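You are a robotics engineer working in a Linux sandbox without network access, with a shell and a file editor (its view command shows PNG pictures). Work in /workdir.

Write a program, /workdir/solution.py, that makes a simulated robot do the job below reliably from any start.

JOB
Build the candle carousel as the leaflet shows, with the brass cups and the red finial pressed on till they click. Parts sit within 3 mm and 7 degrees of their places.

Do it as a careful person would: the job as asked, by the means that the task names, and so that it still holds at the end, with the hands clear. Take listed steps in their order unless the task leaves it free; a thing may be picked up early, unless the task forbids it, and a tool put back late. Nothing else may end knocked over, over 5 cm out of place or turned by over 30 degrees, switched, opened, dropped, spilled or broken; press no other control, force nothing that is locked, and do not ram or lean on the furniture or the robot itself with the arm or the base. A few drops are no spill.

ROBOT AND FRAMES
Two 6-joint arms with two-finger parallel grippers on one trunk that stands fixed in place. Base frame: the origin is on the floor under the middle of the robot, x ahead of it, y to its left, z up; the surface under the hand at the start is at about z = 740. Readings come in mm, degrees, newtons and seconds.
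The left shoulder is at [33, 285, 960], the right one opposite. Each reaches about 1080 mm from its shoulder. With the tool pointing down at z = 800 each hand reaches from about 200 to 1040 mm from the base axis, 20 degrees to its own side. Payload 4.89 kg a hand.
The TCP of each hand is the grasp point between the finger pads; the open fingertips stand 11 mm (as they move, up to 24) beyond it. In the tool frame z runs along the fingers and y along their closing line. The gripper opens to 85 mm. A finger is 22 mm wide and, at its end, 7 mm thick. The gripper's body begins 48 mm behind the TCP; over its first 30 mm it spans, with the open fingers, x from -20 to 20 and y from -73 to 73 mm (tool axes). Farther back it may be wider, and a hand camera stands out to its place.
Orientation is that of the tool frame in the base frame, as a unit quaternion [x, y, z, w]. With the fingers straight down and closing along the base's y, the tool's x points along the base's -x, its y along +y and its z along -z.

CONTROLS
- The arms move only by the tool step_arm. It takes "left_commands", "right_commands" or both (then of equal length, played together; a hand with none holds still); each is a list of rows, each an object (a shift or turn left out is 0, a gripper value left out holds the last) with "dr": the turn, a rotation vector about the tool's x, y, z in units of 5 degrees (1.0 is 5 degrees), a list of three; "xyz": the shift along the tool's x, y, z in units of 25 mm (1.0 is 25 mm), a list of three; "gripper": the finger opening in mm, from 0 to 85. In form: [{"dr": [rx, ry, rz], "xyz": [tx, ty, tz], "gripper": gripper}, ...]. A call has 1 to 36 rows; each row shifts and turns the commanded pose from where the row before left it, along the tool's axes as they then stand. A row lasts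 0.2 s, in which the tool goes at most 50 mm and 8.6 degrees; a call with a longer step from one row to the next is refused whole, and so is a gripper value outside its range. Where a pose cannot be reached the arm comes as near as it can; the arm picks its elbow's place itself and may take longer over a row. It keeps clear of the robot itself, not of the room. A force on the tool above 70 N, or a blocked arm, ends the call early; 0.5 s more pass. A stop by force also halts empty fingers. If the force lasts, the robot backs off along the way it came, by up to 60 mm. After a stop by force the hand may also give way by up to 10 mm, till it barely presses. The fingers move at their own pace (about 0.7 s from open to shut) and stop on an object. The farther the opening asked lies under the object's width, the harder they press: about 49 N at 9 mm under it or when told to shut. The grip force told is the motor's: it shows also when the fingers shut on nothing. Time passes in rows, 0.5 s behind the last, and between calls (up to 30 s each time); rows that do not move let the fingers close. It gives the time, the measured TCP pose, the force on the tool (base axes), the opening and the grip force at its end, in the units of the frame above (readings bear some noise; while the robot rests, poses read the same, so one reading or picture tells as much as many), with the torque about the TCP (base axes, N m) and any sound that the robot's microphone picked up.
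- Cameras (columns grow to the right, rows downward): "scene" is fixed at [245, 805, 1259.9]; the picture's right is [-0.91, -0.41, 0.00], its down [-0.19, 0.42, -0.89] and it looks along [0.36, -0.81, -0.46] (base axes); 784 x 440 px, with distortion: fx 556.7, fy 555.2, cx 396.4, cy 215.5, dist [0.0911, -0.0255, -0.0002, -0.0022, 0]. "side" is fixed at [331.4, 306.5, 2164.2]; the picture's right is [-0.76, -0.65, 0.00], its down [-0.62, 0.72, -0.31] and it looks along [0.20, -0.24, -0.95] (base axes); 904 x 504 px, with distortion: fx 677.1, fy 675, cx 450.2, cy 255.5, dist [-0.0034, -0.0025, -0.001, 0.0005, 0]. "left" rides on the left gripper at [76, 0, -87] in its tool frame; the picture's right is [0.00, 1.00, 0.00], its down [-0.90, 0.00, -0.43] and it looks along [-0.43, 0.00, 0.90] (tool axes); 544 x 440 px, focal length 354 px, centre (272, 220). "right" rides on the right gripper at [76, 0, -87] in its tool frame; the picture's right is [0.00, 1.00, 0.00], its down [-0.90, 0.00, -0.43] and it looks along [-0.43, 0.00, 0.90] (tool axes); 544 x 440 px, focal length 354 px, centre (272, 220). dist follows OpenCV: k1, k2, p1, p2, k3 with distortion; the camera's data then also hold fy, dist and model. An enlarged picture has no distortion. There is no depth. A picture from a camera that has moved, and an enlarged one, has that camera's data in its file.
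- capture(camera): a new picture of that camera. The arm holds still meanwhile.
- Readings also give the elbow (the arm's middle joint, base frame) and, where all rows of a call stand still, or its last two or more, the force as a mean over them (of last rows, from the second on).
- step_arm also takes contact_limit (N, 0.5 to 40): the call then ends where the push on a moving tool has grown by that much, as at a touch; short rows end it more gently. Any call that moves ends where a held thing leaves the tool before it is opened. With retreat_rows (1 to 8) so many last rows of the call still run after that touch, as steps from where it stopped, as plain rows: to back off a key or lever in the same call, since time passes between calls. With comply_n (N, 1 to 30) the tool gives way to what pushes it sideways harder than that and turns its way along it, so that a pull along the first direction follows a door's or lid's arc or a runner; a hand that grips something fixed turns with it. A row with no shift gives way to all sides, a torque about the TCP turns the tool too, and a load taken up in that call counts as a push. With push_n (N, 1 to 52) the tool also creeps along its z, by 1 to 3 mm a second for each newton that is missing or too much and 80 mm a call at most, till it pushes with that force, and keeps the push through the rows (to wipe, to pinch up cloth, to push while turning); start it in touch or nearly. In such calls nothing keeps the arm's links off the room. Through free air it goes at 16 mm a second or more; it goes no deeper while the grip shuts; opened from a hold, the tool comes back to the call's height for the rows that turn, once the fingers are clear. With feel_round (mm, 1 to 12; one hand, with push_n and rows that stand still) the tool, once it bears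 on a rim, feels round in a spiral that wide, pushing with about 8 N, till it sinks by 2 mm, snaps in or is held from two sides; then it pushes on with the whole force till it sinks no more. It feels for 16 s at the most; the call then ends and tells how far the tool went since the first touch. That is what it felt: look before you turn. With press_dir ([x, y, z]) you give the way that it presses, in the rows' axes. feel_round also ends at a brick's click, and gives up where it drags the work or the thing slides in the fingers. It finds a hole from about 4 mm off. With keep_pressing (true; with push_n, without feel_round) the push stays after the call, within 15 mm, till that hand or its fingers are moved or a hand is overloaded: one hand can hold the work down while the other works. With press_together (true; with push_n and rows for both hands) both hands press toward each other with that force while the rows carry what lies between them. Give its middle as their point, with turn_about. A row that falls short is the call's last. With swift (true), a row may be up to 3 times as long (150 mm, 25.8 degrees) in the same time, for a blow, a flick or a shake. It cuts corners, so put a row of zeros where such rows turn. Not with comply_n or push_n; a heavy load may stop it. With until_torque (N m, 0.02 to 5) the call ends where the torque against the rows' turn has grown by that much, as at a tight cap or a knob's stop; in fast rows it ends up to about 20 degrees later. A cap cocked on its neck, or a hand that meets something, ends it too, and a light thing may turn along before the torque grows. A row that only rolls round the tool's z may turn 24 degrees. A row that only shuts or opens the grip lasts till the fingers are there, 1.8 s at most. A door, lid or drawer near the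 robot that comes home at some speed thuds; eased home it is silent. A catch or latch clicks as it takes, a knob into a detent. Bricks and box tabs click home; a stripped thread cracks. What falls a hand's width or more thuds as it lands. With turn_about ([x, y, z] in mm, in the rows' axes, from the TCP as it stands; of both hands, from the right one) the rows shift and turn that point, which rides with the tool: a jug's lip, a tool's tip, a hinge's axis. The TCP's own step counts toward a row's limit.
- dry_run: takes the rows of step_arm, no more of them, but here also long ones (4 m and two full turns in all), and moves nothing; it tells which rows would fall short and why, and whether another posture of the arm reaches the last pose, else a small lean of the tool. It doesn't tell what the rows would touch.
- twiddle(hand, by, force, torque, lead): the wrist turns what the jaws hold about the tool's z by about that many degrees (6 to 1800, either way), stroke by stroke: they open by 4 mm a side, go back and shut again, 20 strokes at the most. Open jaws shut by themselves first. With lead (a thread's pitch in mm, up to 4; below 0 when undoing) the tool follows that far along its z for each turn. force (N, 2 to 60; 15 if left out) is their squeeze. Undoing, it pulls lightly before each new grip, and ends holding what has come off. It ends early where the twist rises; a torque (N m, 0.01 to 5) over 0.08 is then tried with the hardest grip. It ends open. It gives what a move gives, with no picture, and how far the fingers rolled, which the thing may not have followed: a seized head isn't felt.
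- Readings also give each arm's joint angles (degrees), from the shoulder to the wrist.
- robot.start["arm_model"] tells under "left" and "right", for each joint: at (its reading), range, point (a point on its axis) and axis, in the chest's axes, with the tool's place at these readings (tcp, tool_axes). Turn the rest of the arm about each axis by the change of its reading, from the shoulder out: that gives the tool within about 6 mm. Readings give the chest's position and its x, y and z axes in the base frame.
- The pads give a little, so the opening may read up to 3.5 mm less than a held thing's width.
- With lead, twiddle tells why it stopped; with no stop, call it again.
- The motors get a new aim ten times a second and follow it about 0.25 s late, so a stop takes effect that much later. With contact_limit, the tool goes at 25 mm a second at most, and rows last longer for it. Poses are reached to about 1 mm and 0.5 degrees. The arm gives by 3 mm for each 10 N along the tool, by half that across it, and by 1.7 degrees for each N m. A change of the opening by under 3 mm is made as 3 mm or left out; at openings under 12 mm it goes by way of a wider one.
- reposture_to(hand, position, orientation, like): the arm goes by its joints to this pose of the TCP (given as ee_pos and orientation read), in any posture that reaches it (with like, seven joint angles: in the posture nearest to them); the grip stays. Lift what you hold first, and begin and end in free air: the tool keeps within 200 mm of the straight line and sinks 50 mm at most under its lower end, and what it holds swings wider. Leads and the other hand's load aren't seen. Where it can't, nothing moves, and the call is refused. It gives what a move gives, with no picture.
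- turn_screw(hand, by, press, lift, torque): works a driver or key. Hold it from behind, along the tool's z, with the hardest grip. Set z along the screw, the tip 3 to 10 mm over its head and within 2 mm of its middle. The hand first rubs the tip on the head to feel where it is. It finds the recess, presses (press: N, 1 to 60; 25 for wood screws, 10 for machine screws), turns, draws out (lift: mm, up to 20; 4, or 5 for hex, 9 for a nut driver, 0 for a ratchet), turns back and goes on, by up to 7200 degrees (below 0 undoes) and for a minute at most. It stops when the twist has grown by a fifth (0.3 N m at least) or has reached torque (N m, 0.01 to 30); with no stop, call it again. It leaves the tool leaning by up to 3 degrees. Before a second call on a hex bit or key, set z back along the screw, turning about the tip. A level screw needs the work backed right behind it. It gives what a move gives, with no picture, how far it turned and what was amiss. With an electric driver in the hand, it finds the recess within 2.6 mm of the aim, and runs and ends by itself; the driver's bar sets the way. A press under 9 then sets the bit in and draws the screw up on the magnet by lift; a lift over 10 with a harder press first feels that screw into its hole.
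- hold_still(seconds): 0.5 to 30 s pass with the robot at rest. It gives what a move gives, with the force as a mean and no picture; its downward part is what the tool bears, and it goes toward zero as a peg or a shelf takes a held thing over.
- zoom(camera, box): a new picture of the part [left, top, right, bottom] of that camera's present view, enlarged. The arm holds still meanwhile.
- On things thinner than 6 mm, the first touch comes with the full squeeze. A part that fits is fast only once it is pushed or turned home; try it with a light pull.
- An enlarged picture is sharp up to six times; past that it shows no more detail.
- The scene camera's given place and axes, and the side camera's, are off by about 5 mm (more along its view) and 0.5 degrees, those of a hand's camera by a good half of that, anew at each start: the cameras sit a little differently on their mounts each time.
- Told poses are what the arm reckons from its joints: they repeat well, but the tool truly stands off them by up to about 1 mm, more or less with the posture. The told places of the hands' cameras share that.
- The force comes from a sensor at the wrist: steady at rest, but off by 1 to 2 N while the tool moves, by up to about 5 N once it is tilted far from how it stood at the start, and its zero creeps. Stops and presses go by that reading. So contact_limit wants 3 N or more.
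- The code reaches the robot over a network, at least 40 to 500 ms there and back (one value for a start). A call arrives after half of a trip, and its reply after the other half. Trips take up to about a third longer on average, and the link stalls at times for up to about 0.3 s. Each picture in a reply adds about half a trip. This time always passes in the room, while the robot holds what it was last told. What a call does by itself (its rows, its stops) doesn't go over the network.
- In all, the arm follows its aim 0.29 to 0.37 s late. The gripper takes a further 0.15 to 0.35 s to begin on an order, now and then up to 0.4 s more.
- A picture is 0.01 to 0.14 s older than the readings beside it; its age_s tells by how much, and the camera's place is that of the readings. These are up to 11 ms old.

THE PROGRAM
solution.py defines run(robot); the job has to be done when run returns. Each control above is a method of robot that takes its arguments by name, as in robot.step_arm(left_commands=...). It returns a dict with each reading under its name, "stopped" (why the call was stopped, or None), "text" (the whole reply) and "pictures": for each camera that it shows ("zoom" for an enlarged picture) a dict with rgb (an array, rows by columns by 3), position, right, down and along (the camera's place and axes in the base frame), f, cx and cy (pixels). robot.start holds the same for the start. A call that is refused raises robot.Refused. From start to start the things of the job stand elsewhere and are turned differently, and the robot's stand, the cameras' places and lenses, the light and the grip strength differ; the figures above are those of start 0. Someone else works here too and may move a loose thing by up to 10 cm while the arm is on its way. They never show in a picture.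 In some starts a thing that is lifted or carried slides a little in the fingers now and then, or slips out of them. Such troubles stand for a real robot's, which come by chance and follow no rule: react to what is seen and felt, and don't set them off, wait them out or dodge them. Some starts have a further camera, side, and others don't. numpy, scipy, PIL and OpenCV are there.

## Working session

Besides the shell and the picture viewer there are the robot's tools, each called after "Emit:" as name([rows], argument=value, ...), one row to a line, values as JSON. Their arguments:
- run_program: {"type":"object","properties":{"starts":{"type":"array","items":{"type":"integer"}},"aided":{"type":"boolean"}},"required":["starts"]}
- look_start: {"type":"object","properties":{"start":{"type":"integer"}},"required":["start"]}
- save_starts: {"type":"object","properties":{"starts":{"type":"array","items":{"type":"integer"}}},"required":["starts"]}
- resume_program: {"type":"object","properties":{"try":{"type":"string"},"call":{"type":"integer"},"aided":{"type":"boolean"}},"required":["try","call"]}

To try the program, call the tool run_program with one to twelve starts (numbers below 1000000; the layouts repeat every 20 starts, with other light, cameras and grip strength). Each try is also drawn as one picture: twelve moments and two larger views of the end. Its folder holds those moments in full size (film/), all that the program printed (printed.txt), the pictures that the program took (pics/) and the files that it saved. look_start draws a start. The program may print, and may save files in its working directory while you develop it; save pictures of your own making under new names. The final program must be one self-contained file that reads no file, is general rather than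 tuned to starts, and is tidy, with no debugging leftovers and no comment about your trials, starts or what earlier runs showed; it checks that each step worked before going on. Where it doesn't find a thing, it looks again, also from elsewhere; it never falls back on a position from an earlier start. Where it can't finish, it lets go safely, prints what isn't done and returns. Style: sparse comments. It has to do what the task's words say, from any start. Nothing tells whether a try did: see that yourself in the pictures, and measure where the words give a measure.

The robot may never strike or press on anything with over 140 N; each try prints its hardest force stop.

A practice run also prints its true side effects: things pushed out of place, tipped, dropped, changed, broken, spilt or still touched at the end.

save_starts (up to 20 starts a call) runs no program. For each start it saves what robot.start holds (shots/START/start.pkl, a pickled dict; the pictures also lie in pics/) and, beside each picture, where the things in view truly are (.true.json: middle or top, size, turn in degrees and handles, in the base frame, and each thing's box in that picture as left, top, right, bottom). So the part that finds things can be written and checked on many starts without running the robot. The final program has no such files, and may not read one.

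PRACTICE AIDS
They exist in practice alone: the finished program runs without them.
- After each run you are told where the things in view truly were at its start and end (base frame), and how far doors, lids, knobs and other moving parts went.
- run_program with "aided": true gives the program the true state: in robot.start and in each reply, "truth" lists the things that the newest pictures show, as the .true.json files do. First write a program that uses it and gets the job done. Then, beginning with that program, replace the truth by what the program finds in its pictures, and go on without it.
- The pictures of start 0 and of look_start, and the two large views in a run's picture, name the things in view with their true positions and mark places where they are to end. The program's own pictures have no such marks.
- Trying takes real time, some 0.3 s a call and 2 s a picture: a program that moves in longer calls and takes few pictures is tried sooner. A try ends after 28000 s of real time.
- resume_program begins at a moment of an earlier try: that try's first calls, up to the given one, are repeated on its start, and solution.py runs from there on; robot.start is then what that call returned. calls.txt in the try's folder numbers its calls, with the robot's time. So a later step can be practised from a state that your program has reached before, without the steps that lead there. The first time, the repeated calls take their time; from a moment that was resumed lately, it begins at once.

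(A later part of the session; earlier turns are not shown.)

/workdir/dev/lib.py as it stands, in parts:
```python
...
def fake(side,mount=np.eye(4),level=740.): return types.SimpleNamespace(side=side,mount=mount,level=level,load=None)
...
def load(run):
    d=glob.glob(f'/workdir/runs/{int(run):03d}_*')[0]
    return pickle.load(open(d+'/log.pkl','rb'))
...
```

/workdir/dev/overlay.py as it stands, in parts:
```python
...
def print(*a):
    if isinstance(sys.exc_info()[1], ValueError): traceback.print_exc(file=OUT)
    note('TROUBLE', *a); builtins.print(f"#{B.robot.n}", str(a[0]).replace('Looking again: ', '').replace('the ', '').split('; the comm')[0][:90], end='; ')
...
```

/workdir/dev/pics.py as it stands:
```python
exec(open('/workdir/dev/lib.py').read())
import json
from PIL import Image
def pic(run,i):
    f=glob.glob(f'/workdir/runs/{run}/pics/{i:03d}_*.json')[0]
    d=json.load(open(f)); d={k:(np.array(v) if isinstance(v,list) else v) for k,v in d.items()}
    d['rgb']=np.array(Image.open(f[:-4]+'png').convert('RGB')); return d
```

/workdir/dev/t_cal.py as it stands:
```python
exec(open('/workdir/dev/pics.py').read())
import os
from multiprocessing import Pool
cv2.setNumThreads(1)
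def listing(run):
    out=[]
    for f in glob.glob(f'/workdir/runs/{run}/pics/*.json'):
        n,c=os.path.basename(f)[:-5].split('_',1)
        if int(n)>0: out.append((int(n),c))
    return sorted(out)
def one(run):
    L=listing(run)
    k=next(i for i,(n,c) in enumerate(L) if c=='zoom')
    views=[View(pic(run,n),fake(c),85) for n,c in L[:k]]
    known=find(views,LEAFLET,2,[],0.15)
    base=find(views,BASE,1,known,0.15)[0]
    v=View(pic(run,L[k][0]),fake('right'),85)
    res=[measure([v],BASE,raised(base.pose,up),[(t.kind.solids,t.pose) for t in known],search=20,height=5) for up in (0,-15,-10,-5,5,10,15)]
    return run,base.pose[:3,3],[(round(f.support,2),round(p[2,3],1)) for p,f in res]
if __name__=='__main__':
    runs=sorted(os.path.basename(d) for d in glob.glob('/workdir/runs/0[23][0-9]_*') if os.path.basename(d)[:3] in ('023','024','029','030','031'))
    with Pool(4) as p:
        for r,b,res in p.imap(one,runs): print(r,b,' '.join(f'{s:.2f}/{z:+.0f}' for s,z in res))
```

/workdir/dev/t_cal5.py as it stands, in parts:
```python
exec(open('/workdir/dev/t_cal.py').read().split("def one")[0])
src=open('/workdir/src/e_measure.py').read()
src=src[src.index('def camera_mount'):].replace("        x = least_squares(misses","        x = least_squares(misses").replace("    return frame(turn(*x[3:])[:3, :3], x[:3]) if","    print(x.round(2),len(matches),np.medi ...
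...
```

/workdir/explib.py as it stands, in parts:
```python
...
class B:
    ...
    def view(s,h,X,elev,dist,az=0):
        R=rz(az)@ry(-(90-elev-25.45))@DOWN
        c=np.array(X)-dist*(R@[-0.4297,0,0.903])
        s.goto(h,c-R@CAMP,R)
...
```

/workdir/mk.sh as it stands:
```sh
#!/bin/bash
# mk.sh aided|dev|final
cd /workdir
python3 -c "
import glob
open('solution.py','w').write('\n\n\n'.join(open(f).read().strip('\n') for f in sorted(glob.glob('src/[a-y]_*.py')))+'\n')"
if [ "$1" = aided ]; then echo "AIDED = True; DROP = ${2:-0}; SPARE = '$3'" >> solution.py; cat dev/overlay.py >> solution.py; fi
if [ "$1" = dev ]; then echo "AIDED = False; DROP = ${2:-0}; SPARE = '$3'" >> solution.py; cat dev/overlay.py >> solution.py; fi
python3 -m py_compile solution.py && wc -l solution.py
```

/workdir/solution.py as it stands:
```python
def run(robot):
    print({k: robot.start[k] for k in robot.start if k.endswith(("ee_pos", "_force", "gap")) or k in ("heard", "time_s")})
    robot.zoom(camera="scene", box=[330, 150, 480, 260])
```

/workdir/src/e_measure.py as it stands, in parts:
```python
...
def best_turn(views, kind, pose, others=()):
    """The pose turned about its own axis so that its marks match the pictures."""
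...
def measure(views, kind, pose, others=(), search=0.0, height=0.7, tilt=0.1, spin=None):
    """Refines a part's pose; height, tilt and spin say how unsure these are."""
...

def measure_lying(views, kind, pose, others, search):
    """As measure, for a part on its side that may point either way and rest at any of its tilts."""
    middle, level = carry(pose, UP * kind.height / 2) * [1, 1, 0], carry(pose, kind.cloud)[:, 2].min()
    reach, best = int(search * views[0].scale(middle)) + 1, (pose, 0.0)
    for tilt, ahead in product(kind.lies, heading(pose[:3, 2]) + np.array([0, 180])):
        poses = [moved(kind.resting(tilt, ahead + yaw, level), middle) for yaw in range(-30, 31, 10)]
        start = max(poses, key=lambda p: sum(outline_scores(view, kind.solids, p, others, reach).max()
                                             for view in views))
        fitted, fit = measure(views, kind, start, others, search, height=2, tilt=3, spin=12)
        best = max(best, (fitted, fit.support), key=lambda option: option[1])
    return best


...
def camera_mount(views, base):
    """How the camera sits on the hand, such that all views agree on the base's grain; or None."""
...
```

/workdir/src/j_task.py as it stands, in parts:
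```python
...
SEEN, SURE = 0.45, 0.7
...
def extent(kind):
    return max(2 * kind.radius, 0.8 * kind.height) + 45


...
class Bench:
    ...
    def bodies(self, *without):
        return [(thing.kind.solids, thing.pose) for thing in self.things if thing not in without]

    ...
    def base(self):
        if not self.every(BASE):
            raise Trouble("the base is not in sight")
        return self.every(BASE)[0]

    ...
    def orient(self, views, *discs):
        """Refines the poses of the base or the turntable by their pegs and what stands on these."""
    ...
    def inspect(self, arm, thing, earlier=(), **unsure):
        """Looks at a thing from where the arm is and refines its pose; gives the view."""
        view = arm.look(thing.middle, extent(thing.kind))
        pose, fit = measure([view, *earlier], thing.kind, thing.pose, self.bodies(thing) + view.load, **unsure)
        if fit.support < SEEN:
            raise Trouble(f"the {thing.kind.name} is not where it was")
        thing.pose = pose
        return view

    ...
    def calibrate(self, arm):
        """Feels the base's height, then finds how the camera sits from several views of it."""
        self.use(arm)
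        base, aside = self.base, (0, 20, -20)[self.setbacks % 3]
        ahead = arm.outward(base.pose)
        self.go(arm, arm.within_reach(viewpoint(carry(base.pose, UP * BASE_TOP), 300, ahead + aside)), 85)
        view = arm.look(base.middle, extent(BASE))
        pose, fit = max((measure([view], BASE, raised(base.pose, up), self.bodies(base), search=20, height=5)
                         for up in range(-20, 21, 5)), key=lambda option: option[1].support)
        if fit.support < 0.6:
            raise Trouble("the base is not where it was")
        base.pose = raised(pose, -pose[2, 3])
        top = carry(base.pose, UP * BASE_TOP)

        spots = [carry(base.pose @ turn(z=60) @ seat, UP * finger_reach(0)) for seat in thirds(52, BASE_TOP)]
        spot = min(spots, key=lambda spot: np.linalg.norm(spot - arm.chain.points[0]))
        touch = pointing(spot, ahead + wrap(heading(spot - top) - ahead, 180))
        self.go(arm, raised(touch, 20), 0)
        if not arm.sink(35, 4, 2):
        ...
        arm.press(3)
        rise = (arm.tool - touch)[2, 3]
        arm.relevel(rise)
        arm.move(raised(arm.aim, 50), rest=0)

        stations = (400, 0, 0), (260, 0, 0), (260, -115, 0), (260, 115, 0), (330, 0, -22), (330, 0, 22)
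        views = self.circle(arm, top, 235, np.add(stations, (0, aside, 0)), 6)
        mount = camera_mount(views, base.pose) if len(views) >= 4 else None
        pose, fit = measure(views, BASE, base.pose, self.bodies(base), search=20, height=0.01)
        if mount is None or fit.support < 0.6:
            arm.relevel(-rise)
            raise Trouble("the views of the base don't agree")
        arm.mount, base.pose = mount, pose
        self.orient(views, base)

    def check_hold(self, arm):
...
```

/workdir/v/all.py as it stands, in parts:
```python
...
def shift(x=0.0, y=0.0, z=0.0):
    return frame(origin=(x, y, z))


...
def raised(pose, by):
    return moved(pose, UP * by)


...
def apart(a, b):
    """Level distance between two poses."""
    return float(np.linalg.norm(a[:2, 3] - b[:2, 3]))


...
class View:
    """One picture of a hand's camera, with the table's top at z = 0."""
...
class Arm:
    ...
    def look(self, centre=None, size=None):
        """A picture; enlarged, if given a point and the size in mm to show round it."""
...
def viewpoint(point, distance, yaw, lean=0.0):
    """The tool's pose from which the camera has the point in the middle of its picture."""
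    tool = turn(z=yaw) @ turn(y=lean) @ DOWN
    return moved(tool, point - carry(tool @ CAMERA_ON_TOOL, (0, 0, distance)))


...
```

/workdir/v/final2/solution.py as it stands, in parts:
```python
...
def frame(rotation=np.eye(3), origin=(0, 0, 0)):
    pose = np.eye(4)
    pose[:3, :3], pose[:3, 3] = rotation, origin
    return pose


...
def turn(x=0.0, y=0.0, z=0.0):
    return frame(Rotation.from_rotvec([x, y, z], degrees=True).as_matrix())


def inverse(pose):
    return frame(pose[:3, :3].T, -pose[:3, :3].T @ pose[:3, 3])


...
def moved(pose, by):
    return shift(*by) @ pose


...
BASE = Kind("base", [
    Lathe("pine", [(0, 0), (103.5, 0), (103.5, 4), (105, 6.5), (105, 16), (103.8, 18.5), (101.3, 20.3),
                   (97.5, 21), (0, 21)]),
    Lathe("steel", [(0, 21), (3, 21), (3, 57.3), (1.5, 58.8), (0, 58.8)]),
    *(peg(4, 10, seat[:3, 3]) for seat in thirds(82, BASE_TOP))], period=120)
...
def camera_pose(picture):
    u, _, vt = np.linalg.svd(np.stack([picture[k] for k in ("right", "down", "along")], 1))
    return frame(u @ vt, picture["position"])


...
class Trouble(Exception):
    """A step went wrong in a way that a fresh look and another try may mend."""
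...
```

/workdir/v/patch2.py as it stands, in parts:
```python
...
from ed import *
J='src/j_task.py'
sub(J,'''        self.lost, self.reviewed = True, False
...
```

```bash
cd /workdir; cat > dev/t_cal7.py <<'EOF'
exec(open('/workdir/dev/t_cal.py').read().split("def one")[0])
A=[a for a in pickle.load(open('/workdir/dev/calsets.pkl','rb')) if (a[0],a[1][0]) not in (('029_start5008',25),('029_start7050',23),('031_start14197',24))]
for k in (20,21,34):
    run,Z,pose,m0,_=A[k]; print(run,Z,[np.round(pic(run,n)['position']).tolist() for n in Z])
    for level in (739,740,741,742,743):
        views=[View(pic(run,n),fake('r',level=level),85) for n in Z[1:]]
        m=camera_mount(views,pose)
        p,f=measure(views,BASE.core,pose,[],search=20,height=0.01)
        p,f=measure(views,BASE,best_turn(views,BASE,p),[],height=0.01)
        print('  ',level,None if m is None else m[:3,3],round(f.support,2),[round(measure([v],BASE,p,[],search=4,height=5)[0][2,3],1) for v in views])
EOF
python3 dev/t_cal7.py
```

```text
029_start7050 [84, 95, 100, 102, 106, 108, 112] [[610.0, -38.0, 1032.0], [568.0, -57.0, 1124.0], [624.0, -33.0, 996.0], [730.0, 123.0, 996.0], [811.0, -64.0, 997.0], [504.0, -85.0, 986.0], [611.0, 57.0, 1033.0]]
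   739 [-1.58  2.6   7.81] 0.44 [np.float64(-5.9), np.float64(-6.1), np.float64(-1.0), np.float64(-5.7), np.float64(-2.7), np.float64(-3.6)]
   740 [-1.6   2.86  5.67] 0.44 [np.float64(-5.2), np.float64(-4.9), np.float64(-0.7), np.float64(-4.6), np.float64(-1.4), np.float64(-2.6)]
   741 [-1.58  3.13  2.66] 0.51 [np.float64(-3.2), np.float64(-2.9), np.float64(-2.4), np.float64(-2.7), np.float64(-1.7), np.float64(-2.8)]
   742 [-1.53  3.48 -0.21] 0.82 [np.float64(-1.4), np.float64(-1.1), np.float64(-0.7), np.float64(-0.8), np.float64(-0.6), np.float64(-2.3)]
   743 [-1.55  3.83 -1.62] 0.81 [np.float64(-0.8), np.float64(-0.6), np.float64(-0.2), np.float64(-0.3), np.float64(-0.1), np.float64(-0.5)]
029_start8071 [26, 36, 38, 41, 45, 48, 52] [[482.0, 126.0, 1032.0], [449.0, 98.0, 1124.0], [494.0, 137.0, 997.0], [546.0, 318.0, 997.0], [681.0, 165.0, 996.0], [395.0, 51.0, 985.0], [450.0, 226.0, 1033.0]]
   739 [-1.18 -0.38  3.71] 0.51 [np.float64(-3.0), np.float64(-2.7), np.float64(-2.0), np.float64(-2.4), np.float64(-0.8), np.float64(-3.0)]
   740 [-1.34  0.04  2.38] 0.61 [np.float64(-2.5), np.float64(-2.2), np.float64(-1.7), np.float64(-2.1), np.float64(-1.7), np.float64(-2.6)]
   741 [-1.5   0.5   1.14] 0.64 [np.float64(-2.1), np.float64(-1.8), np.float64(-1.4), np.float64(-1.8), np.float64(-1.3), np.float64(-2.2)]
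   742 [-1.58  0.97  0.47] 0.66 [np.float64(-2.2), np.float64(-1.8), np.float64(-1.7), np.float64(-2.1), np.float64(-1.3), np.float64(-2.4)]
   743 [-1.61  1.34 -0.02] 0.64 [np.float64(-2.4), np.float64(-2.2), np.float64(-2.1), np.float64(-2.4), np.float64(-1.6), np.float64(-2.7)]
031_start15218 [25, 35, 38, 41, 45, 48, 53] [[628.0, -32.0, 1028.0], [588.0, -49.0, 1124.0], [643.0, -26.0, 997.0], [750.0, 130.0, 997.0], [829.0, -57.0, 997.0], [522.0, -77.0, 985.0], [625.0, 66.0, 1032.0]]
   739 [ 1.21  2.03 -5.06] 0.68 [np.float64(-0.1), np.float64(0.3), np.float64(0.7), np.float64(0.3), np.float64(-0.1), np.float64(2.9)]
   740 [ 1.28  2.04 -5.42] 0.73 [np.float64(-0.4), np.float64(-0.0), np.float64(0.2), np.float64(-0.2), np.float64(-0.2), np.float64(2.5)]
   741 [ 1.44  1.87 -5.43] 0.8 [np.float64(-0.9), np.float64(-0.8), np.float64(-0.5), np.float64(-1.0), np.float64(-0.5), np.float64(1.9)]
   742 [ 1.58  1.86 -5.62] 0.81 [np.float64(-1.2), np.float64(-1.2), np.float64(-1.1), np.float64(-1.6), np.float64(-0.5), np.float64(1.4)]
   743 [ 1.56  2.33 -6.59] 0.85 [np.float64(-1.2), np.float64(-1.2), np.float64(-1.0), np.float64(-1.5), np.float64(-0.6), np.float64(1.4)]
```

```bash
cd /workdir; cat > dev/t_cal8.py <<'EOF'
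exec(open('/workdir/dev/t_cal.py').read().split("def one")[0])
A=[a for a in pickle.load(open('/workdir/dev/calsets.pkl','rb')) if (a[0],a[1][0]) not in (('029_start5008',25),('029_start7050',23),('031_start14197',24))]
def height(d,lean=0): return (viewpoint(UP*BASE_TOP,d,0,lean)@CAMERA_ON_TOOL)[2,3]
def level_of(P): return np.median([p['position'][2]-height(d) for p,d in zip(P,(400,260,260,260))])
def one(k):
    run,Z,pose,m0,_=A[k]; P=[pic(run,n) for n in Z[1:]]; level=level_of(P)
    views=[View(p,fake('r',level=level),85) for p in P]
    m=camera_mount(views,pose)
    p,f=measure(views,BASE.core,pose,[],search=20,height=5); p=best_turn(views,BASE,p)
    q,g=measure(views,BASE,p,[],height=5)
    p,f=measure(views,BASE,raised(q,-q[2,3]),[],height=0.01)
    return f"{run[9:]}/{Z[0]} L{level-740:+.1f} s{f.support:.2f} free {g.support:.2f} dz{q[2,3]:+.1f}"
if __name__=='__main__':
    d=[]
    for f in sorted(glob.glob('/workdir/runs/*/log.pkl')):
        V=pickle.load(open(f,'rb'))['views']
        for i in range(len(V)-4):
            z=[v['picture']['position'][2]-v['level']-height(s) for v,s in zip(V[i:i+4],(400,260,260,260))]
            if np.abs(z).max()<4: d.append(np.median(z))
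    print('offset in logged runs',np.round(d,1))
    with Pool(2) as p: print(' | '.join(p.map(one,range(len(A)))))
EOF
python3 dev/t_cal8.py
```

```text
Traceback (most recent call last):
  File "/workdir/dev/t_cal8.py", line 16, in <module>
    V=pickle.load(open(f,'rb'))['views']
      ~~~~~~~~~~~~~~~~~~~~~~~~~^^^^^^^^^
KeyError: 'views'
```

```bash
cd /workdir; sed -i "s/V=pickle.load(open(f,'rb'))\['views'\]/V=pickle.load(open(f,'rb')).get('views',[])/" dev/t_cal8.py; python3 dev/t_cal8.py 2>&1 | tail -8
```

```text
Traceback (most recent call last):
  File "/workdir/dev/t_cal8.py", line 18, in <module>
    z=[v['picture']['position'][2]-v['level']-height(s) for v,s in zip(V[i:i+4],(400,260,260,260))]
                                   ~^^^^^^^^^
KeyError: 'level'
```

```bash
cd /workdir; sed -i "s/V=pickle.load(open(f,'rb')).get('views',\[\])/V=[v for v in pickle.load(open(f,'rb')).get('views',[]) if 'level' in v]/" dev/t_cal8.py; python3 dev/t_cal8.py 2>&1 | tail -8
```

```text
offset in logged runs [-0.8 -1.7  0.2 -0.2 -0.1 -0.2 -0.3  0.   0.  -0.1]
200/26 L+1.5 s0.87 free 0.87 dz-0.2 | 200/53 L-0.6 s0.83 free 0.87 dz-1.0 | 221/23 L+1.7 s0.88 free 0.87 dz-0.2 | 221/53 L-0.2 s0.88 free 0.88 dz-0.2 | 242/25 L+1.6 s0.88 free 0.87 dz-0.0 | 242/53 L-0.5 s0.82 free 0.83 dz+0.7 | 263/25 L+1.1 s0.89 free 0.86 dz-0.4 | 263/54 L-0.1 s0.90 free 0.90 dz-0.0 | 1304/23 L+1.3 s0.90 free 0.87 dz-0.5 | 1304/51 L-0.6 s0.83 free 0.83 dz-0.4 | 2725/25 L+0.6 s0.90 free 0.89 dz-0.2 | 2725/53 L-1.9 s0.87 free 0.88 dz-0.9 | 3146/26 L+1.5 s0.90 free 0.88 dz-0.4 | 3146/54 L-1.1 s0.86 free 0.84 dz+0.4 | 4567/25 L+1.1 s0.87 free 0.85 dz+0.5 | 4567/53 L-0.4 s0.88 free 0.88 dz+0.2 | 5008/89 L+0.8 s0.88 free 0.86 dz-0.5 | 5008/119 L-0.9 s0.87 free 0.86 dz+0.2 | 6029/25 L-0.2 s0.71 free 0.75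 dz+1.1 | 6029/54 L-0.3 s0.83 free 0.84 dz-0.5 | 7050/84 L+0.9 s0.46 free 0.63 dz-2.0 | 8071/26 L+1.0 s0.65 free 0.70 dz-1.1 | 10113/24 L+1.8 s0.91 free 0.90 dz-0.2 | 10113/54 L-0.9 s0.88 free 0.88 dz-0.2 | 11134/26 L+0.5 s0.90 free 0.89 dz+0.3 | 11134/53 L-0.7 s0.84 free 0.83 dz-0.2 | 12155/26 L+1.8 s0.91 free 0.91 dz-0.3 | 12155/55 L-0.4 s0.85 free 0.84 dz-0.7 | 9092/25 L+1.0 s0.88 free 0.85 dz-0.8 | 9092/52 L-0.2 s0.88 free 0.89 dz-0.2 | 13176/26 L+2.0 s0.90 free 0.89 dz-0.2 | 13176/55 L-0.7 s0.87 free 0.87 dz-0.2 | 14197/88 L+0.5 s0.87 free 0.85 dz-0.7 | 14197/118 L-0.4 s0.85 free 0.84 dz-0.5 | 15218/25 L+1.6 s0.81 free 0.78 dz-0.8 | 16239/279 L+1.1 s0.89 free 0.87 dz+0.1 | 16239/306 L-0.0 s0.90 free 0.89 dz+0.0
```

```bash
cd /workdir; python3 - <<'EOF'
def sub(f,a,b):
    s=open(f).read(); assert s.count(a)==1,(f,a,s.count(a)); open(f,'w').write(s.replace(a,b))
sub('src/e_measure.py','''def measure_lying(''','''def measure_base(views, pose, others):
    """As measure, for a camera that may sit well off its told place along its view."""
    options = (measure(views, BASE, raised(pose, up), others, search=20, height=5) for up in range(-20, 21, 5))
    return max(options, key=lambda option: option[1].support)


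def measure_lying(''')
sub('src/j_task.py','''        view = arm.look(base.middle, extent(BASE))
        pose, fit = max((measure([view], BASE, raised(base.pose, up), self.bodies(base), search=20, height=5)
                         for up in range(-20, 21, 5)), key=lambda option: option[1].support)
''','''        pose, fit = measure_base([arm.look(base.middle, extent(BASE))], base.pose, self.bodies(base))
''')
sub('src/j_task.py','''measure(views, BASE, base.pose, self.bodies(base), search=20, height=0.01)''','''measure_base(views, base.pose, self.bodies(base))''')
sub('src/j_task.py','''        arm.mount, base.pose = mount, pose
        self.orient(views, base)
''','''        arm.mount = mount @ shift(z=pose[2, 3] / -views[0].pose[2, 2])  # the rim's size tells the distance best
        base.pose = raised(pose, -pose[2, 3])
        self.orient([view.calibrate(arm.mount, arm.level) for view in views], base)
''')
EOF
cat > dev/t_cal9.py <<'EOF'
exec(open('/workdir/dev/t_cal8.py').read().split("def one(k)")[0])
def one(k):
    run,Z,pose,m0,_=A[k]; P=[pic(run,n) for n in Z[1:]]; level=level_of(P)
    views=[View(p,fake('r',level=level),85) for p in P]
    m=camera_mount(views,pose)
    pose=best_turn(views,BASE,measure(views,BASE.core,pose,[],search=20,height=5)[0]); pose=raised(pose,-pose[2,3])
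    t=time.time(); q,g=measure_base(views,pose,[]); t=time.time()-t
    out=[]
    for mount in (m,m@shift(z=q[2,3]/-views[0].pose[2,2])):
        vs=[v.calibrate(mount,level) for v in views]
        p,f=measure(vs,BASE,raised(q,-q[2,3]),[],search=6,height=0.01)
        r,_=measure_base([View(pic(run,Z[0]),fake('r',mount,level),85)],p,[])
        out+=[f.support,r[2,3],apart(raised(r,-r[2,3]),p)]
    return [k,g.support,q[2,3],*out,t]
if __name__=='__main__':
    with Pool(2) as p: R=np.array(p.map(one,range(len(A))))
    print('k free dz | old: strict, dz first, xy first | new: same | time')
    print(R[(np.abs(R[:,2])>0.8)|(R[:,3]<0.82)]); print('mean abs',np.abs(R).mean(0)); print('min',R.min(0)); print('max',R.max(0))
EOF
python3 dev/t_cal9.py
```

```text
k free dz | old: strict, dz first, xy first | new: same | time
[[ 1.    0.87 -1.05  0.83 -1.76  0.87  0.87 -0.73  0.26  2.19]
 [ 5.    0.84  0.52  0.81  1.03  0.65  0.84  0.53  0.29  2.21]
 [11.    0.88 -0.86  0.87 -1.29  0.42  0.89 -0.43  0.18  2.32]
 [18.    0.75  0.8   0.72  0.97  0.47  0.75  0.26  0.24  2.4 ]
 [20.    0.63 -1.99  0.5  -2.9   2.31  0.78 -0.96  0.38  1.4 ]
 [21.    0.7  -1.19  0.65 -1.88  0.54  0.79 -0.61  0.36  1.48]
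 [34.    0.78 -0.83  0.81 -1.12  0.16  0.86 -0.29  0.39  1.35]]
mean abs [18.    0.85  0.45  0.85  0.86  0.4   0.87  0.46  0.23  1.89]
min [ 0.    0.63 -1.99  0.5  -2.9   0.1   0.75 -1.13  0.03  1.33]
max [36.    0.91  0.8   0.91  1.03  2.31  0.92  0.74  0.76  2.49]
```

```bash
cd /workdir; python3 - <<'EOF'
def sub(f,a,b):
    s=open(f).read(); assert s.count(a)==1,(f,a,s.count(a)); open(f,'w').write(s.replace(a,b))
sub('src/j_task.py','''        if fit.support < 0.6:
            raise Trouble("the base is not where it was")''','''        if fit.support < SEEN:
            raise Trouble("the base is not where it was")''')
sub('src/j_task.py','if mount is None or fit.support < 0.6:','if mount is None or fit.support < 0.5:')
EOF
cat > dev/t_cal10.py <<'EOF'
exec(open('/workdir/dev/t_cal8.py').read().split("def one(k)")[0])
def retold(p,M,E):
    T=camera_pose(p)@M@inverse(E); q=dict(p)
    q['position'],q['right'],q['down'],q['along']=T[:3,3],T[:3,0],T[:3,1],T[:3,2]; return q
def calib(F,P,start,level):
    p,f1=measure_base([View(F,fake('r',level=level),85)],start,[]); p=raised(p,-p[2,3])
    views=[View(q,fake('r',level=level),85) for q in P]
    m=camera_mount(views,p); q,f2=measure_base(views,p,[])
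    return f1.support,f2.support,None if m is None else m@shift(z=q[2,3]/-views[0].pose[2,2]),raised(q,-q[2,3])
def one(k):
    run,Z,pose,m0,_=A[k]; P=[pic(run,n) for n in Z[1:]]; F=pic(run,Z[0]); level=level_of(P); rng=np.random.default_rng(100+k)
    pose=best_turn([View(F,fake('r'),85)],BASE,pose)
    _,_,M,true=calib(F,P,pose,level); out=[]
    for trial in range(3):
        e=rng.normal(size=6)*[3.2,3.2,6,.35,.35,.35]; E=frame(turn(*e[3:])[:3,:3],e[:3])
        a,b,m,_=calib(retold(F,M,E),[retold(p,M,E) for p in P],moved(true,rng.normal(size=3)*[4,4,3]),level)
        out.append([k,a,b,99 if m is None else np.linalg.norm((m-E)[:3,3]),*e[:3]])
    return out
if __name__=='__main__':
    with Pool(2) as p: T=np.concatenate(p.map(one,range(len(A))))
    print(len(T),'median err',np.median(T[:,3])); print(T[(T[:,1]<0.7)|(T[:,2]<0.65)|(T[:,3]>0.7)])
EOF
time python3 dev/t_cal10.py; ./mk.sh final; wc -l solution.py; awk 'length>120' solution.py | wc -l; python3 -m pyflakes solution.py 2>/dev/null; diff v/final2/solution.py solution.py
```

```text
111 median err 0.07642207146006467
[[20.    0.89  0.62  0.14  0.48 -1.83  7.08]
 [20.    0.9   0.6   0.13 -4.32  3.58 -5.63]]
1851 solution.py
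1851 solution.py
0
603a604,609
> def measure_base(views, pose, others):
>     """As measure, for a camera that may sit well off its told place along its view."""
>     options = (measure(views, BASE, raised(pose, up), others, search=20, height=5) for up in range(-20, 21, 5))
>     return max(options, key=lambda option: option[1].support)
> 
> 
672c678
<     for reach in (44, 24):
---
>     for reach in (64, 40, 26):
684c690
<     return frame(turn(*x[3:])[:3, :3], x[:3]) if np.median(np.abs(misses(x))) < 0.3 else None
---
>     return frame(turn(*x[3:])[:3, :3], x[:3]) if np.median(np.abs(misses(x))) < 0.6 else None
1445c1451
<         base = self.base
---
>         base, aside = self.base, (0, 20, -20)[self.setbacks % 3]
1447,1449c1453,1457
<         self.go(arm, arm.within_reach(viewpoint(carry(base.pose, UP * BASE_TOP), 300, ahead)), 85)
<         self.inspect(arm, base, search=20, height=5)
<         base.pose = raised(base.pose, -base.pose[2, 3])
---
>         self.go(arm, arm.within_reach(viewpoint(carry(base.pose, UP * BASE_TOP), 300, ahead + aside)), 85)
>         pose, fit = measure_base([arm.look(base.middle, extent(BASE))], base.pose, self.bodies(base))
>         if fit.support < SEEN:
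>             raise Trouble("the base is not where it was")
>         base.pose = raised(pose, -pose[2, 3])
1464c1472
<         views = self.circle(arm, top, 235, stations, 6)
---
>         views = self.circle(arm, top, 235, np.add(stations, (0, aside, 0)), 6)
1466,1467c1474,1475
<         pose, fit = measure(views, BASE, base.pose, self.bodies(base), search=8, height=0.01)
<         if mount is None or fit.support < 0.6:
---
>         pose, fit = measure_base(views, base.pose, self.bodies(base))
>         if mount is None or fit.support < 0.5:
1470,1471c1478,1480
<         arm.mount, base.pose = mount, pose
<         self.orient(views, base)
---
>         arm.mount = mount @ shift(z=pose[2, 3] / -views[0].pose[2, 2])  # the rim's size tells the distance best
>         base.pose = raised(pose, -pose[2, 3])
>         self.orient([view.calibrate(arm.mount, arm.level) for view in views], base)
real	4m58.803s
user	8m58.147s
sys	0m9.074s
```

```bash
cd /workdir; mkdir -p v/final3 && cp -r solution.py src v/final3/ && md5sum solution.py; rm -f tmp_11134.png tmp_16239.png
```

```text
6ca52535ef86cbff90c4012be6808664  solution.py
```

Emit:
run_program(starts=[16239,17260,18281,19302])

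```text
start 16239: the program ran to its end; ended at 1820 s after 589 calls; force stops 0; side effects: none; picture: runs/034_start16239/film.png
truly, at the start (base frame, mm): carousel base middle [571.0, 67.0, 769.0], turned -91.0 degrees; steel bearing middle [696.0, 206.0, 746.0], turned 119.0 degrees; white turntable middle [595.0, 272.0, 762.0], turned -152.0 degrees; wooden fir tree middle [351.0, 192.0, 767.0], turned -38.0 degrees; wooden fir tree middle [775.0, 19.0, 767.0], turned 92.0 degrees; wooden fir tree middle [725.0, 450.0, 767.0], turned 174.0 degrees; turned column middle [752.0, 265.0, 817.0], turned 91.0 degrees; fan wheel middle [610.0, -147.0, 757.0], turned -89.0 degrees; small red candle middle [451.0, -103.0, 781.0], turned 73.0 degrees; small red candle middle [438.0, -146.0, 781.0], turned 73.0 degrees; small red candle middle [425.0, -189.0, 781.0], turned 73.0 degrees; red finial middle [726.0, 104.0, 751.0], turned -151.0 degrees; brass candle cup middle [743.0, 341.0, 755.0], turned -49.0 degrees; brass candle cup middle [777.0, 192.0, 755.0], turned -176.0 degrees; brass candle cup middle [764.0, -33.0, 755.0], turned -85.0 degrees; clear dome middle [695.0, 580.0, 834.0], turned 90.0 degrees
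truly, at the end (base frame, mm): carousel base middle [571.0, 67.0, 769.0], turned -91.0 degrees; steel bearing middle [571.0, 67.0, 767.0], turned -167.0 degrees; white turntable middle [571.0, 67.0, 795.0], turned 151.0 degrees; wooden fir tree middle [589.0, 98.0, 808.0], turned 23.0 degrees; wooden fir tree middle [535.0, 67.0, 808.0], turned 74.0 degrees; wooden fir tree middle [589.0, 36.0, 808.0], turned 84.0 degrees; turned column middle [571.0, 67.0, 880.0], turned 76.0 degrees; fan wheel middle [571.0, 67.0, 930.0], turned -75.0 degrees; small red candle middle [528.0, -3.0, 811.0], turned 86.0 degrees; small red candle middle [531.0, 139.0, 811.0], turned 72.0 degrees; small red candle middle [653.0, 65.0, 811.0], turned 67.0 degrees; red finial middle [571.0, 67.0, 965.0], turned -4.0 degrees; brass candle cup middle [528.0, -3.0, 776.0], turned -69.0 degrees; brass candle cup middle [653.0, 65.0, 776.0], turned -163.0 degrees; brass candle cup middle [532.0, 139.0, 776.0], turned -7.0 degrees; clock head middle [520.0, 545.0, 783.0], turned -90.0 degrees
Looking again: the brass cup is not where it was
Looking again: the brass cup has slipped out

start 17260: the program ran to its end; ended at 1325 s after 468 calls; force stops 0; side effects: none; picture: runs/034_start17260/film.png
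truly, at the start (base frame, mm): carousel base middle [523.0, 58.0, 769.0], turned 44.0 degrees; steel bearing middle [805.0, 329.0, 746.0], turned -58.0 degrees; white turntable middle [498.0, 292.0, 762.0], turned 153.0 degrees; wooden fir tree middle [762.0, 26.0, 767.0], turned -13.0 degrees; wooden fir tree middle [687.0, 315.0, 767.0], turned 174.0 degrees; wooden fir tree middle [705.0, 208.0, 767.0], turned 3.0 degrees; turned column middle [774.0, 147.0, 817.0], turned 72.0 degrees; fan wheel middle [793.0, -307.0, 757.0], turned 75.0 degrees; small red candle middle [595.0, -203.0, 781.0], turned 105.0 degrees; small red candle middle [607.0, -246.0, 781.0], turned 105.0 degrees; small red candle middle [618.0, -290.0, 781.0], turned 105.0 degrees; red finial middle [847.0, 228.0, 751.0], turned -93.0 degrees; brass candle cup middle [729.0, -47.0, 755.0], turned 123.0 degrees; brass candle cup middle [802.0, 91.0, 755.0], turned 32.0 degrees; brass candle cup middle [808.0, -102.0, 755.0], turned 63.0 degrees; candle block middle [607.0, -246.0, 751.0], turned 105.0 degrees
truly, at the end (base frame, mm): carousel base middle [523.0, 58.0, 769.0], turned 43.0 degrees; steel bearing middle [523.0, 58.0, 767.0], turned -74.0 degrees; white turntable middle [522.0, 58.0, 795.0], turned 164.0 degrees; wooden fir tree middle [547.0, 32.0, 808.0], turned -28.0 degrees; wooden fir tree middle [532.0, 93.0, 808.0], turned 99.0 degrees; wooden fir tree middle [487.0, 50.0, 808.0], turned 1.0 degrees; turned column middle [522.0, 58.0, 880.0], turned 55.0 degrees; fan wheel middle [522.0, 58.0, 930.0], turned 118.0 degrees; small red candle middle [499.0, -21.0, 811.0], turned 119.0 degrees; small red candle middle [466.0, 117.0, 811.0], turned 178.0 degrees; small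 red candle middle [602.0, 77.0, 811.0], turned 164.0 degrees; red finial middle [522.0, 58.0, 965.0], turned 43.0 degrees; brass candle cup middle [602.0, 77.0, 776.0], turned 126.0 degrees; brass candle cup middle [499.0, -21.0, 776.0], turned -28.0 degrees; brass candle cup middle [466.0, 117.0, 776.0], turned 152.0 degrees; clock head middle [620.0, 495.0, 783.0], turned -90.0 degrees

start 18281: the program ran to its end; ended at 1499 s after 507 calls; force stops 0; side effects: none; picture: runs/034_start18281/film.png
truly, at the start (base frame, mm): carousel base middle [595.0, -70.0, 769.0], turned -92.0 degrees; steel bearing middle [431.0, -78.0, 746.0], turned 138.0 degrees; white turntable middle [606.0, 136.0, 762.0], turned -45.0 degrees; wooden fir tree middle [814.0, 255.0, 767.0], turned 21.0 degrees; wooden fir tree middle [780.0, 184.0, 767.0], turned -26.0 degrees; wooden fir tree middle [417.0, -139.0, 767.0], turned -45.0 degrees; turned column middle [722.0, 105.0, 817.0], turned 81.0 degrees; fan wheel middle [644.0, -344.0, 757.0], turned 4.0 degrees; small red candle middle [452.0, -265.0, 781.0], turned 108.0 degrees; small red candle middle [466.0, -308.0, 781.0], turned 108.0 degrees; small red candle middle [480.0, -350.0, 781.0], turned 108.0 degrees; red finial middle [558.0, 305.0, 751.0], turned 11.0 degrees; brass candle cup middle [492.0, 181.0, 755.0], turned -39.0 degrees; brass candle cup middle [774.0, -80.0, 755.0], turned 111.0 degrees; brass candle cup middle [772.0, -204.0, 755.0], turned 171.0 degrees; clear dome middle [695.0, 430.0, 834.0], turned 90.0 degrees
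truly, at the end (base frame, mm): carousel base middle [595.0, -70.0, 769.0], turned -92.0 degrees; steel bearing middle [595.0, -70.0, 767.0], turned 120.0 degrees; white turntable middle [595.0, -70.0, 795.0], turned -92.0 degrees; wooden fir tree middle [559.0, -69.0, 808.0], turned 4.0 degrees; wooden fir tree middle [612.0, -102.0, 808.0], turned -73.0 degrees; wooden fir tree middle [614.0, -40.0, 808.0], turned -15.0 degrees; turned column middle [595.0, -70.0, 880.0], turned 64.0 degrees; fan wheel middle [595.0, -70.0, 930.0], turned 58.0 degrees; small red candle middle [556.0, 2.0, 811.0], turned 131.0 degrees; small red candle middle [677.0, -73.0, 811.0], turned 166.0 degrees; small red candle middle [552.0, -140.0, 811.0], turned 121.0 degrees; red finial middle [595.0, -70.0, 965.0], turned -13.0 degrees; brass candle cup middle [677.0, -73.0, 776.0], turned -55.0 degrees; brass candle cup middle [552.0, -140.0, 776.0], turned 133.0 degrees; brass candle cup middle [556.0, 2.0, 776.0], turned -101.0 degrees; clock head middle [520.0, 395.0, 783.0], turned -90.0 degrees
Looking again: the brass cup has slipped out

start 19302: the program ran to its end; ended at 1264 s after 440 calls; force stops 0; side effects: none; picture: runs/034_start19302/film.png
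truly, at the start (base frame, mm): carousel base middle [602.0, -47.0, 769.0], turned -89.0 degrees; steel bearing middle [672.0, 175.0, 746.0], turned -29.0 degrees; white turntable middle [490.0, 177.0, 762.0], turned 86.0 degrees; wooden fir tree middle [744.0, 150.0, 767.0], turned 100.0 degrees; wooden fir tree middle [607.0, 288.0, 767.0], turned 4.0 degrees; wooden fir tree middle [426.0, 37.0, 767.0], turned 154.0 degrees; turned column middle [677.0, 96.0, 817.0], turned 106.0 degrees; fan wheel middle [689.0, -283.0, 757.0], turned -163.0 degrees; small red candle middle [393.0, -163.0, 781.0], turned 61.0 degrees; small red candle middle [371.0, -202.0, 781.0], turned 61.0 degrees; small red candle middle [350.0, -242.0, 781.0], turned 61.0 degrees; red finial middle [603.0, 135.0, 751.0], turned -19.0 degrees; brass candle cup middle [778.0, 56.0, 755.0], turned -22.0 degrees; brass candle cup middle [748.0, -16.0, 755.0], turned 101.0 degrees; brass candle cup middle [743.0, -77.0, 755.0], turned -175.0 degrees; clock head middle [520.0, 445.0, 783.0], turned -90.0 degrees
truly, at the end (base frame, mm): carousel base middle [601.0, -47.0, 769.0], turned -89.0 degrees; steel bearing middle [601.0, -47.0, 767.0], turned -26.0 degrees; white turntable middle [601.0, -47.0, 795.0], turned 31.0 degrees; wooden fir tree middle [620.0, -77.0, 808.0], turned 71.0 degrees; wooden fir tree middle [566.0, -48.0, 808.0], turned -10.0 degrees; wooden fir tree middle [619.0, -15.0, 808.0], turned -129.0 degrees; turned column middle [601.0, -47.0, 880.0], turned 94.0 degrees; fan wheel middle [601.0, -47.0, 930.0], turned -119.0 degrees; small red candle middle [562.0, -119.0, 811.0], turned 63.0 degrees; small red candle middle [559.0, 23.0, 811.0], turned 62.0 degrees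; small red candle middle [683.0, -45.0, 811.0], turned 49.0 degrees; red finial middle [601.0, -47.0, 965.0], turned -28.0 degrees; brass candle cup middle [562.0, -119.0, 776.0], turned -7.0 degrees; brass candle cup middle [683.0, -46.0, 776.0], turned 87.0 degrees; brass candle cup middle [559.0, 23.0, 776.0], turned 135.0 degrees; clock head middle [520.0, 445.0, 783.0], turned -90.0 degrees
```

```bash
cd /workdir; md5sum solution.py v/final3/solution.py
```

```text
6ca52535ef86cbff90c4012be6808664  solution.py
6ca52535ef86cbff90c4012be6808664  v/final3/solution.py
```

Emit:
run_program(starts=[20323,21344,22365,23386])

```text
start 20323: the program ran to its end; ended at 1363 s after 469 calls; force stops 0; side effects: none; picture: runs/035_start20323/film.png
truly, at the start (base frame, mm): carousel base middle [595.0, 20.0, 769.0], turned -90.0 degrees; steel bearing middle [398.0, 6.0, 746.0], turned -38.0 degrees; white turntable middle [460.0, 284.0, 762.0], turned 90.0 degrees; wooden fir tree middle [846.0, 350.0, 767.0], turned -104.0 degrees; wooden fir tree middle [530.0, 171.0, 767.0], turned 90.0 degrees; wooden fir tree middle [416.0, 127.0, 767.0], turned -70.0 degrees; turned column middle [746.0, 196.0, 817.0], turned 102.0 degrees; fan wheel middle [682.0, -230.0, 757.0], turned 94.0 degrees; small red candle middle [517.0, -201.0, 781.0], turned 86.0 degrees; small red candle middle [514.0, -246.0, 781.0], turned 86.0 degrees; small red candle middle [510.0, -291.0, 781.0], turned 86.0 degrees; red finial middle [632.0, 265.0, 751.0], turned -2.0 degrees; brass candle cup middle [756.0, 99.0, 755.0], turned 106.0 degrees; brass candle cup middle [774.0, -66.0, 755.0], turned -20.0 degrees; brass candle cup middle [688.0, 198.0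, 755.0], turned 150.0 degrees; clear dome middle [695.0, 530.0, 834.0], turned 90.0 degrees
truly, at the end (base frame, mm): carousel base middle [594.0, 20.0, 769.0], turned -90.0 degrees; steel bearing middle [594.0, 20.0, 767.0], turned -38.0 degrees; white turntable middle [593.0, 20.0, 795.0], turned 30.0 degrees; wooden fir tree middle [612.0, -11.0, 808.0], turned -150.0 degrees; wooden fir tree middle [558.0, 20.0, 808.0], turned 71.0 degrees; wooden fir tree middle [611.0, 51.0, 808.0], turned -10.0 degrees; turned column middle [593.0, 20.0, 880.0], turned 87.0 degrees; fan wheel middle [593.0, 20.0, 930.0], turned 106.0 degrees; small red candle middle [552.0, -52.0, 811.0], turned 99.0 degrees; small red candle middle [552.0, 90.0, 811.0], turned 73.0 degrees; small red candle middle [676.0, 20.0, 811.0], turned 161.0 degrees; red finial middle [593.0, 20.0, 965.0], turned -29.0 degrees; brass candle cup middle [676.0, 20.0, 776.0], turned 120.0 degrees; brass candle cup middle [553.0, 91.0, 776.0], turned 56.0 degrees; brass candle cup middle [553.0, -51.0, 776.0], turned 65.0 degrees; clock head middle [520.0, 495.0, 783.0], turned -90.0 degrees

start 21344: the program ran to its end; ended at 1982 s after 691 calls; force stops 0; side effects: none; picture: runs/035_start21344/film.png
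truly, at the start (base frame, mm): carousel base middle [660.0, 4.0, 769.0], turned -95.0 degrees; steel bearing middle [723.0, 146.0, 746.0], turned -82.0 degrees; white turntable middle [567.0, 257.0, 762.0], turned -88.0 degrees; wooden fir tree middle [892.0, 222.0, 767.0], turned 132.0 degrees; wooden fir tree middle [645.0, 345.0, 767.0], turned 48.0 degrees; wooden fir tree middle [672.0, 240.0, 767.0], turned 29.0 degrees; turned column middle [859.0, 1.0, 817.0], turned 54.0 degrees; fan wheel middle [772.0, -331.0, 757.0], turned -163.0 degrees; small red candle middle [594.0, -247.0, 781.0], turned 100.0 degrees; small red candle middle [602.0, -292.0, 781.0], turned 100.0 degrees; small red candle middle [610.0, -336.0, 781.0], turned 100.0 degrees; red finial middle [747.0, 216.0, 751.0], turned 161.0 degrees; brass candle cup middle [773.0, 281.0, 755.0], turned -164.0 degrees; brass candle cup middle [839.0, 75.0, 755.0], turned 77.0 degrees; brass candle cup middle [822.0, -181.0, 755.0], turned 178.0 degrees; candle block middle [602.0, -292.0, 751.0], turned 100.0 degrees
truly, at the end (base frame, mm): carousel base middle [660.0, 5.0, 769.0], turned -95.0 degrees; steel bearing middle [660.0, 4.0, 767.0], turned -154.0 degrees; white turntable middle [660.0, 5.0, 795.0], turned -94.0 degrees; wooden fir tree middle [676.0, -28.0, 808.0], turned 98.0 degrees; wooden fir tree middle [679.0, 35.0, 808.0], turned 74.0 degrees; wooden fir tree middle [624.0, 7.0, 808.0], turned 7.0 degrees; turned column middle [660.0, 4.0, 880.0], turned -58.0 degrees; fan wheel middle [659.0, 4.0, 930.0], turned -124.0 degrees; small red candle middle [612.0, -63.0, 811.0], turned 125.0 degrees; small red candle middle [625.0, 79.0, 811.0], turned 170.0 degrees; small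 red candle middle [742.0, -3.0, 811.0], turned 170.0 degrees; red finial middle [660.0, 4.0, 965.0], turned -7.0 degrees; brass candle cup middle [741.0, -3.0, 776.0], turned 176.0 degrees; brass candle cup middle [612.0, -62.0, 776.0], turned 11.0 degrees; brass candle cup middle [625.0, 79.0, 776.0], turned -99.0 degrees; clock head middle [620.0, 445.0, 783.0], turned -90.0 degrees
Looking again: the bearing has slipped out
Looking again: the column has slipped out
Looking again: the column has slipped out

start 22365: the program ran to its end; ended at 1524 s after 511 calls; force stops 0; side effects: none; picture: runs/035_start22365/film.png
truly, at the start (base frame, mm): carousel base middle [640.0, 73.0, 769.0], turned -91.0 degrees; steel bearing middle [692.0, 286.0, 746.0], turned 55.0 degrees; white turntable middle [683.0, 438.0, 762.0], turned 11.0 degrees; wooden fir tree middle [639.0, -73.0, 767.0], turned -176.0 degrees; wooden fir tree middle [494.0, 209.0, 767.0], turned 139.0 degrees; wooden fir tree middle [800.0, 296.0, 767.0], turned -37.0 degrees; turned column middle [739.0, 238.0, 817.0], turned 82.0 degrees; fan wheel middle [727.0, -190.0, 757.0], turned 1.0 degrees; small red candle middle [550.0, -99.0, 781.0], turned 99.0 degrees; small red candle middle [557.0, -144.0, 781.0], turned 99.0 degrees; small red candle middle [564.0, -188.0, 781.0], turned 99.0 degrees; red finial middle [431.0, 92.0, 751.0], turned -130.0 degrees; brass candle cup middle [499.0, 306.0, 755.0], turned -103.0 degrees; brass candle cup middle [785.0, -47.0, 755.0], turned -173.0 degrees; brass candle cup middle [786.0, 169.0, 755.0], turned -31.0 degrees; candle block middle [557.0, -144.0, 751.0], turned 99.0 degrees
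truly, at the end (base frame, mm): carousel base middle [639.0, 72.0, 769.0], turned -91.0 degrees; steel bearing middle [640.0, 73.0, 767.0], turned 21.0 degrees; white turntable middle [639.0, 73.0, 795.0], turned 29.0 degrees; wooden fir tree middle [603.0, 73.0, 808.0], turned 136.0 degrees; wooden fir tree middle [658.0, 104.0, 808.0], turned -179.0 degrees; wooden fir tree middle [656.0, 41.0, 808.0], turned -73.0 degrees; turned column middle [639.0, 73.0, 880.0], turned 65.0 degrees; fan wheel middle [639.0, 73.0, 930.0], turned 14.0 degrees; small red candle middle [597.0, 2.0, 811.0], turned 97.0 degrees; small red candle middle [600.0, 144.0, 811.0], turned 68.0 degrees; small red candle middle [721.0, 71.0, 811.0], turned 53.0 degrees; red finial middle [639.0, 73.0, 965.0], turned 26.0 degrees; brass candle cup middle [721.0, 71.0, 776.0], turned -124.0 degrees; brass candle cup middle [597.0, 2.0, 776.0], turned -160.0 degrees; brass candle cup middle [600.0, 144.0, 776.0], turned -51.0 degrees; clock head middle [570.0, 545.0, 783.0], turned -90.0 degrees
Looking again: the bearing is not where it was

start 23386: the program ran to its end; ended at 1206 s after 449 calls; force stops 0; side effects: none; picture: runs/035_start23386/film.png
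truly, at the start (base frame, mm): carousel base middle [576.0, 15.0, 769.0], turned -87.0 degrees; steel bearing middle [618.0, 248.0, 746.0], turned 87.0 degrees; white turntable middle [500.0, 365.0, 762.0], turned 163.0 degrees; wooden fir tree middle [607.0, 200.0, 767.0], turned 115.0 degrees; wooden fir tree middle [419.0, 186.0, 767.0], turned 19.0 degrees; wooden fir tree middle [394.0, 85.0, 767.0], turned 10.0 degrees; turned column middle [703.0, 247.0, 817.0], turned 105.0 degrees; fan wheel middle [701.0, -289.0, 757.0], turned -83.0 degrees; small red candle middle [496.0, -184.0, 781.0], turned 105.0 degrees; small red candle middle [507.0, -227.0, 781.0], turned 105.0 degrees; small red candle middle [519.0, -271.0, 781.0], turned 105.0 degrees; red finial middle [734.0, 338.0, 751.0], turned 172.0 degrees; brass candle cup middle [635.0, 323.0, 755.0], turned 40.0 degrees; brass candle cup middle [680.0, 186.0, 755.0], turned 71.0 degrees; brass candle cup middle [751.0, 105.0, 755.0], turned 175.0 degrees; clear dome middle [695.0, 530.0, 834.0], turned 90.0 degrees
truly, at the end (base frame, mm): carousel base middle [576.0, 15.0, 769.0], turned -87.0 degrees; steel bearing middle [576.0, 15.0, 767.0], turned 29.0 degrees; white turntable middle [576.0, 15.0, 795.0], turned 154.0 degrees; wooden fir tree middle [596.0, -15.0, 808.0], turned 88.0 degrees; wooden fir tree middle [592.0, 48.0, 808.0], turned 69.0 degrees; wooden fir tree middle [541.0, 13.0, 808.0], turned 13.0 degrees; turned column middle [576.0, 15.0, 880.0], turned 78.0 degrees; fan wheel middle [576.0, 16.0, 930.0], turned -26.0 degrees; small red candle middle [539.0, -58.0, 811.0], turned 123.0 degrees; small red candle middle [531.0, 84.0, 811.0], turned 168.0 degrees; small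 red candle middle [658.0, 19.0, 811.0], turned 168.0 degrees; red finial middle [576.0, 15.0, 965.0], turned -71.0 degrees; brass candle cup middle [658.0, 19.0, 776.0], turned 29.0 degrees; brass candle cup middle [539.0, -58.0, 776.0], turned 43.0 degrees; brass candle cup middle [532.0, 84.0, 776.0], turned 164.0 degrees; clock head middle [520.0, 495.0, 783.0], turned -90.0 degrees
```

```bash
cd /workdir; md5sum solution.py v/final3/solution.py
```

```text
6ca52535ef86cbff90c4012be6808664  solution.py
6ca52535ef86cbff90c4012be6808664  v/final3/solution.py
```

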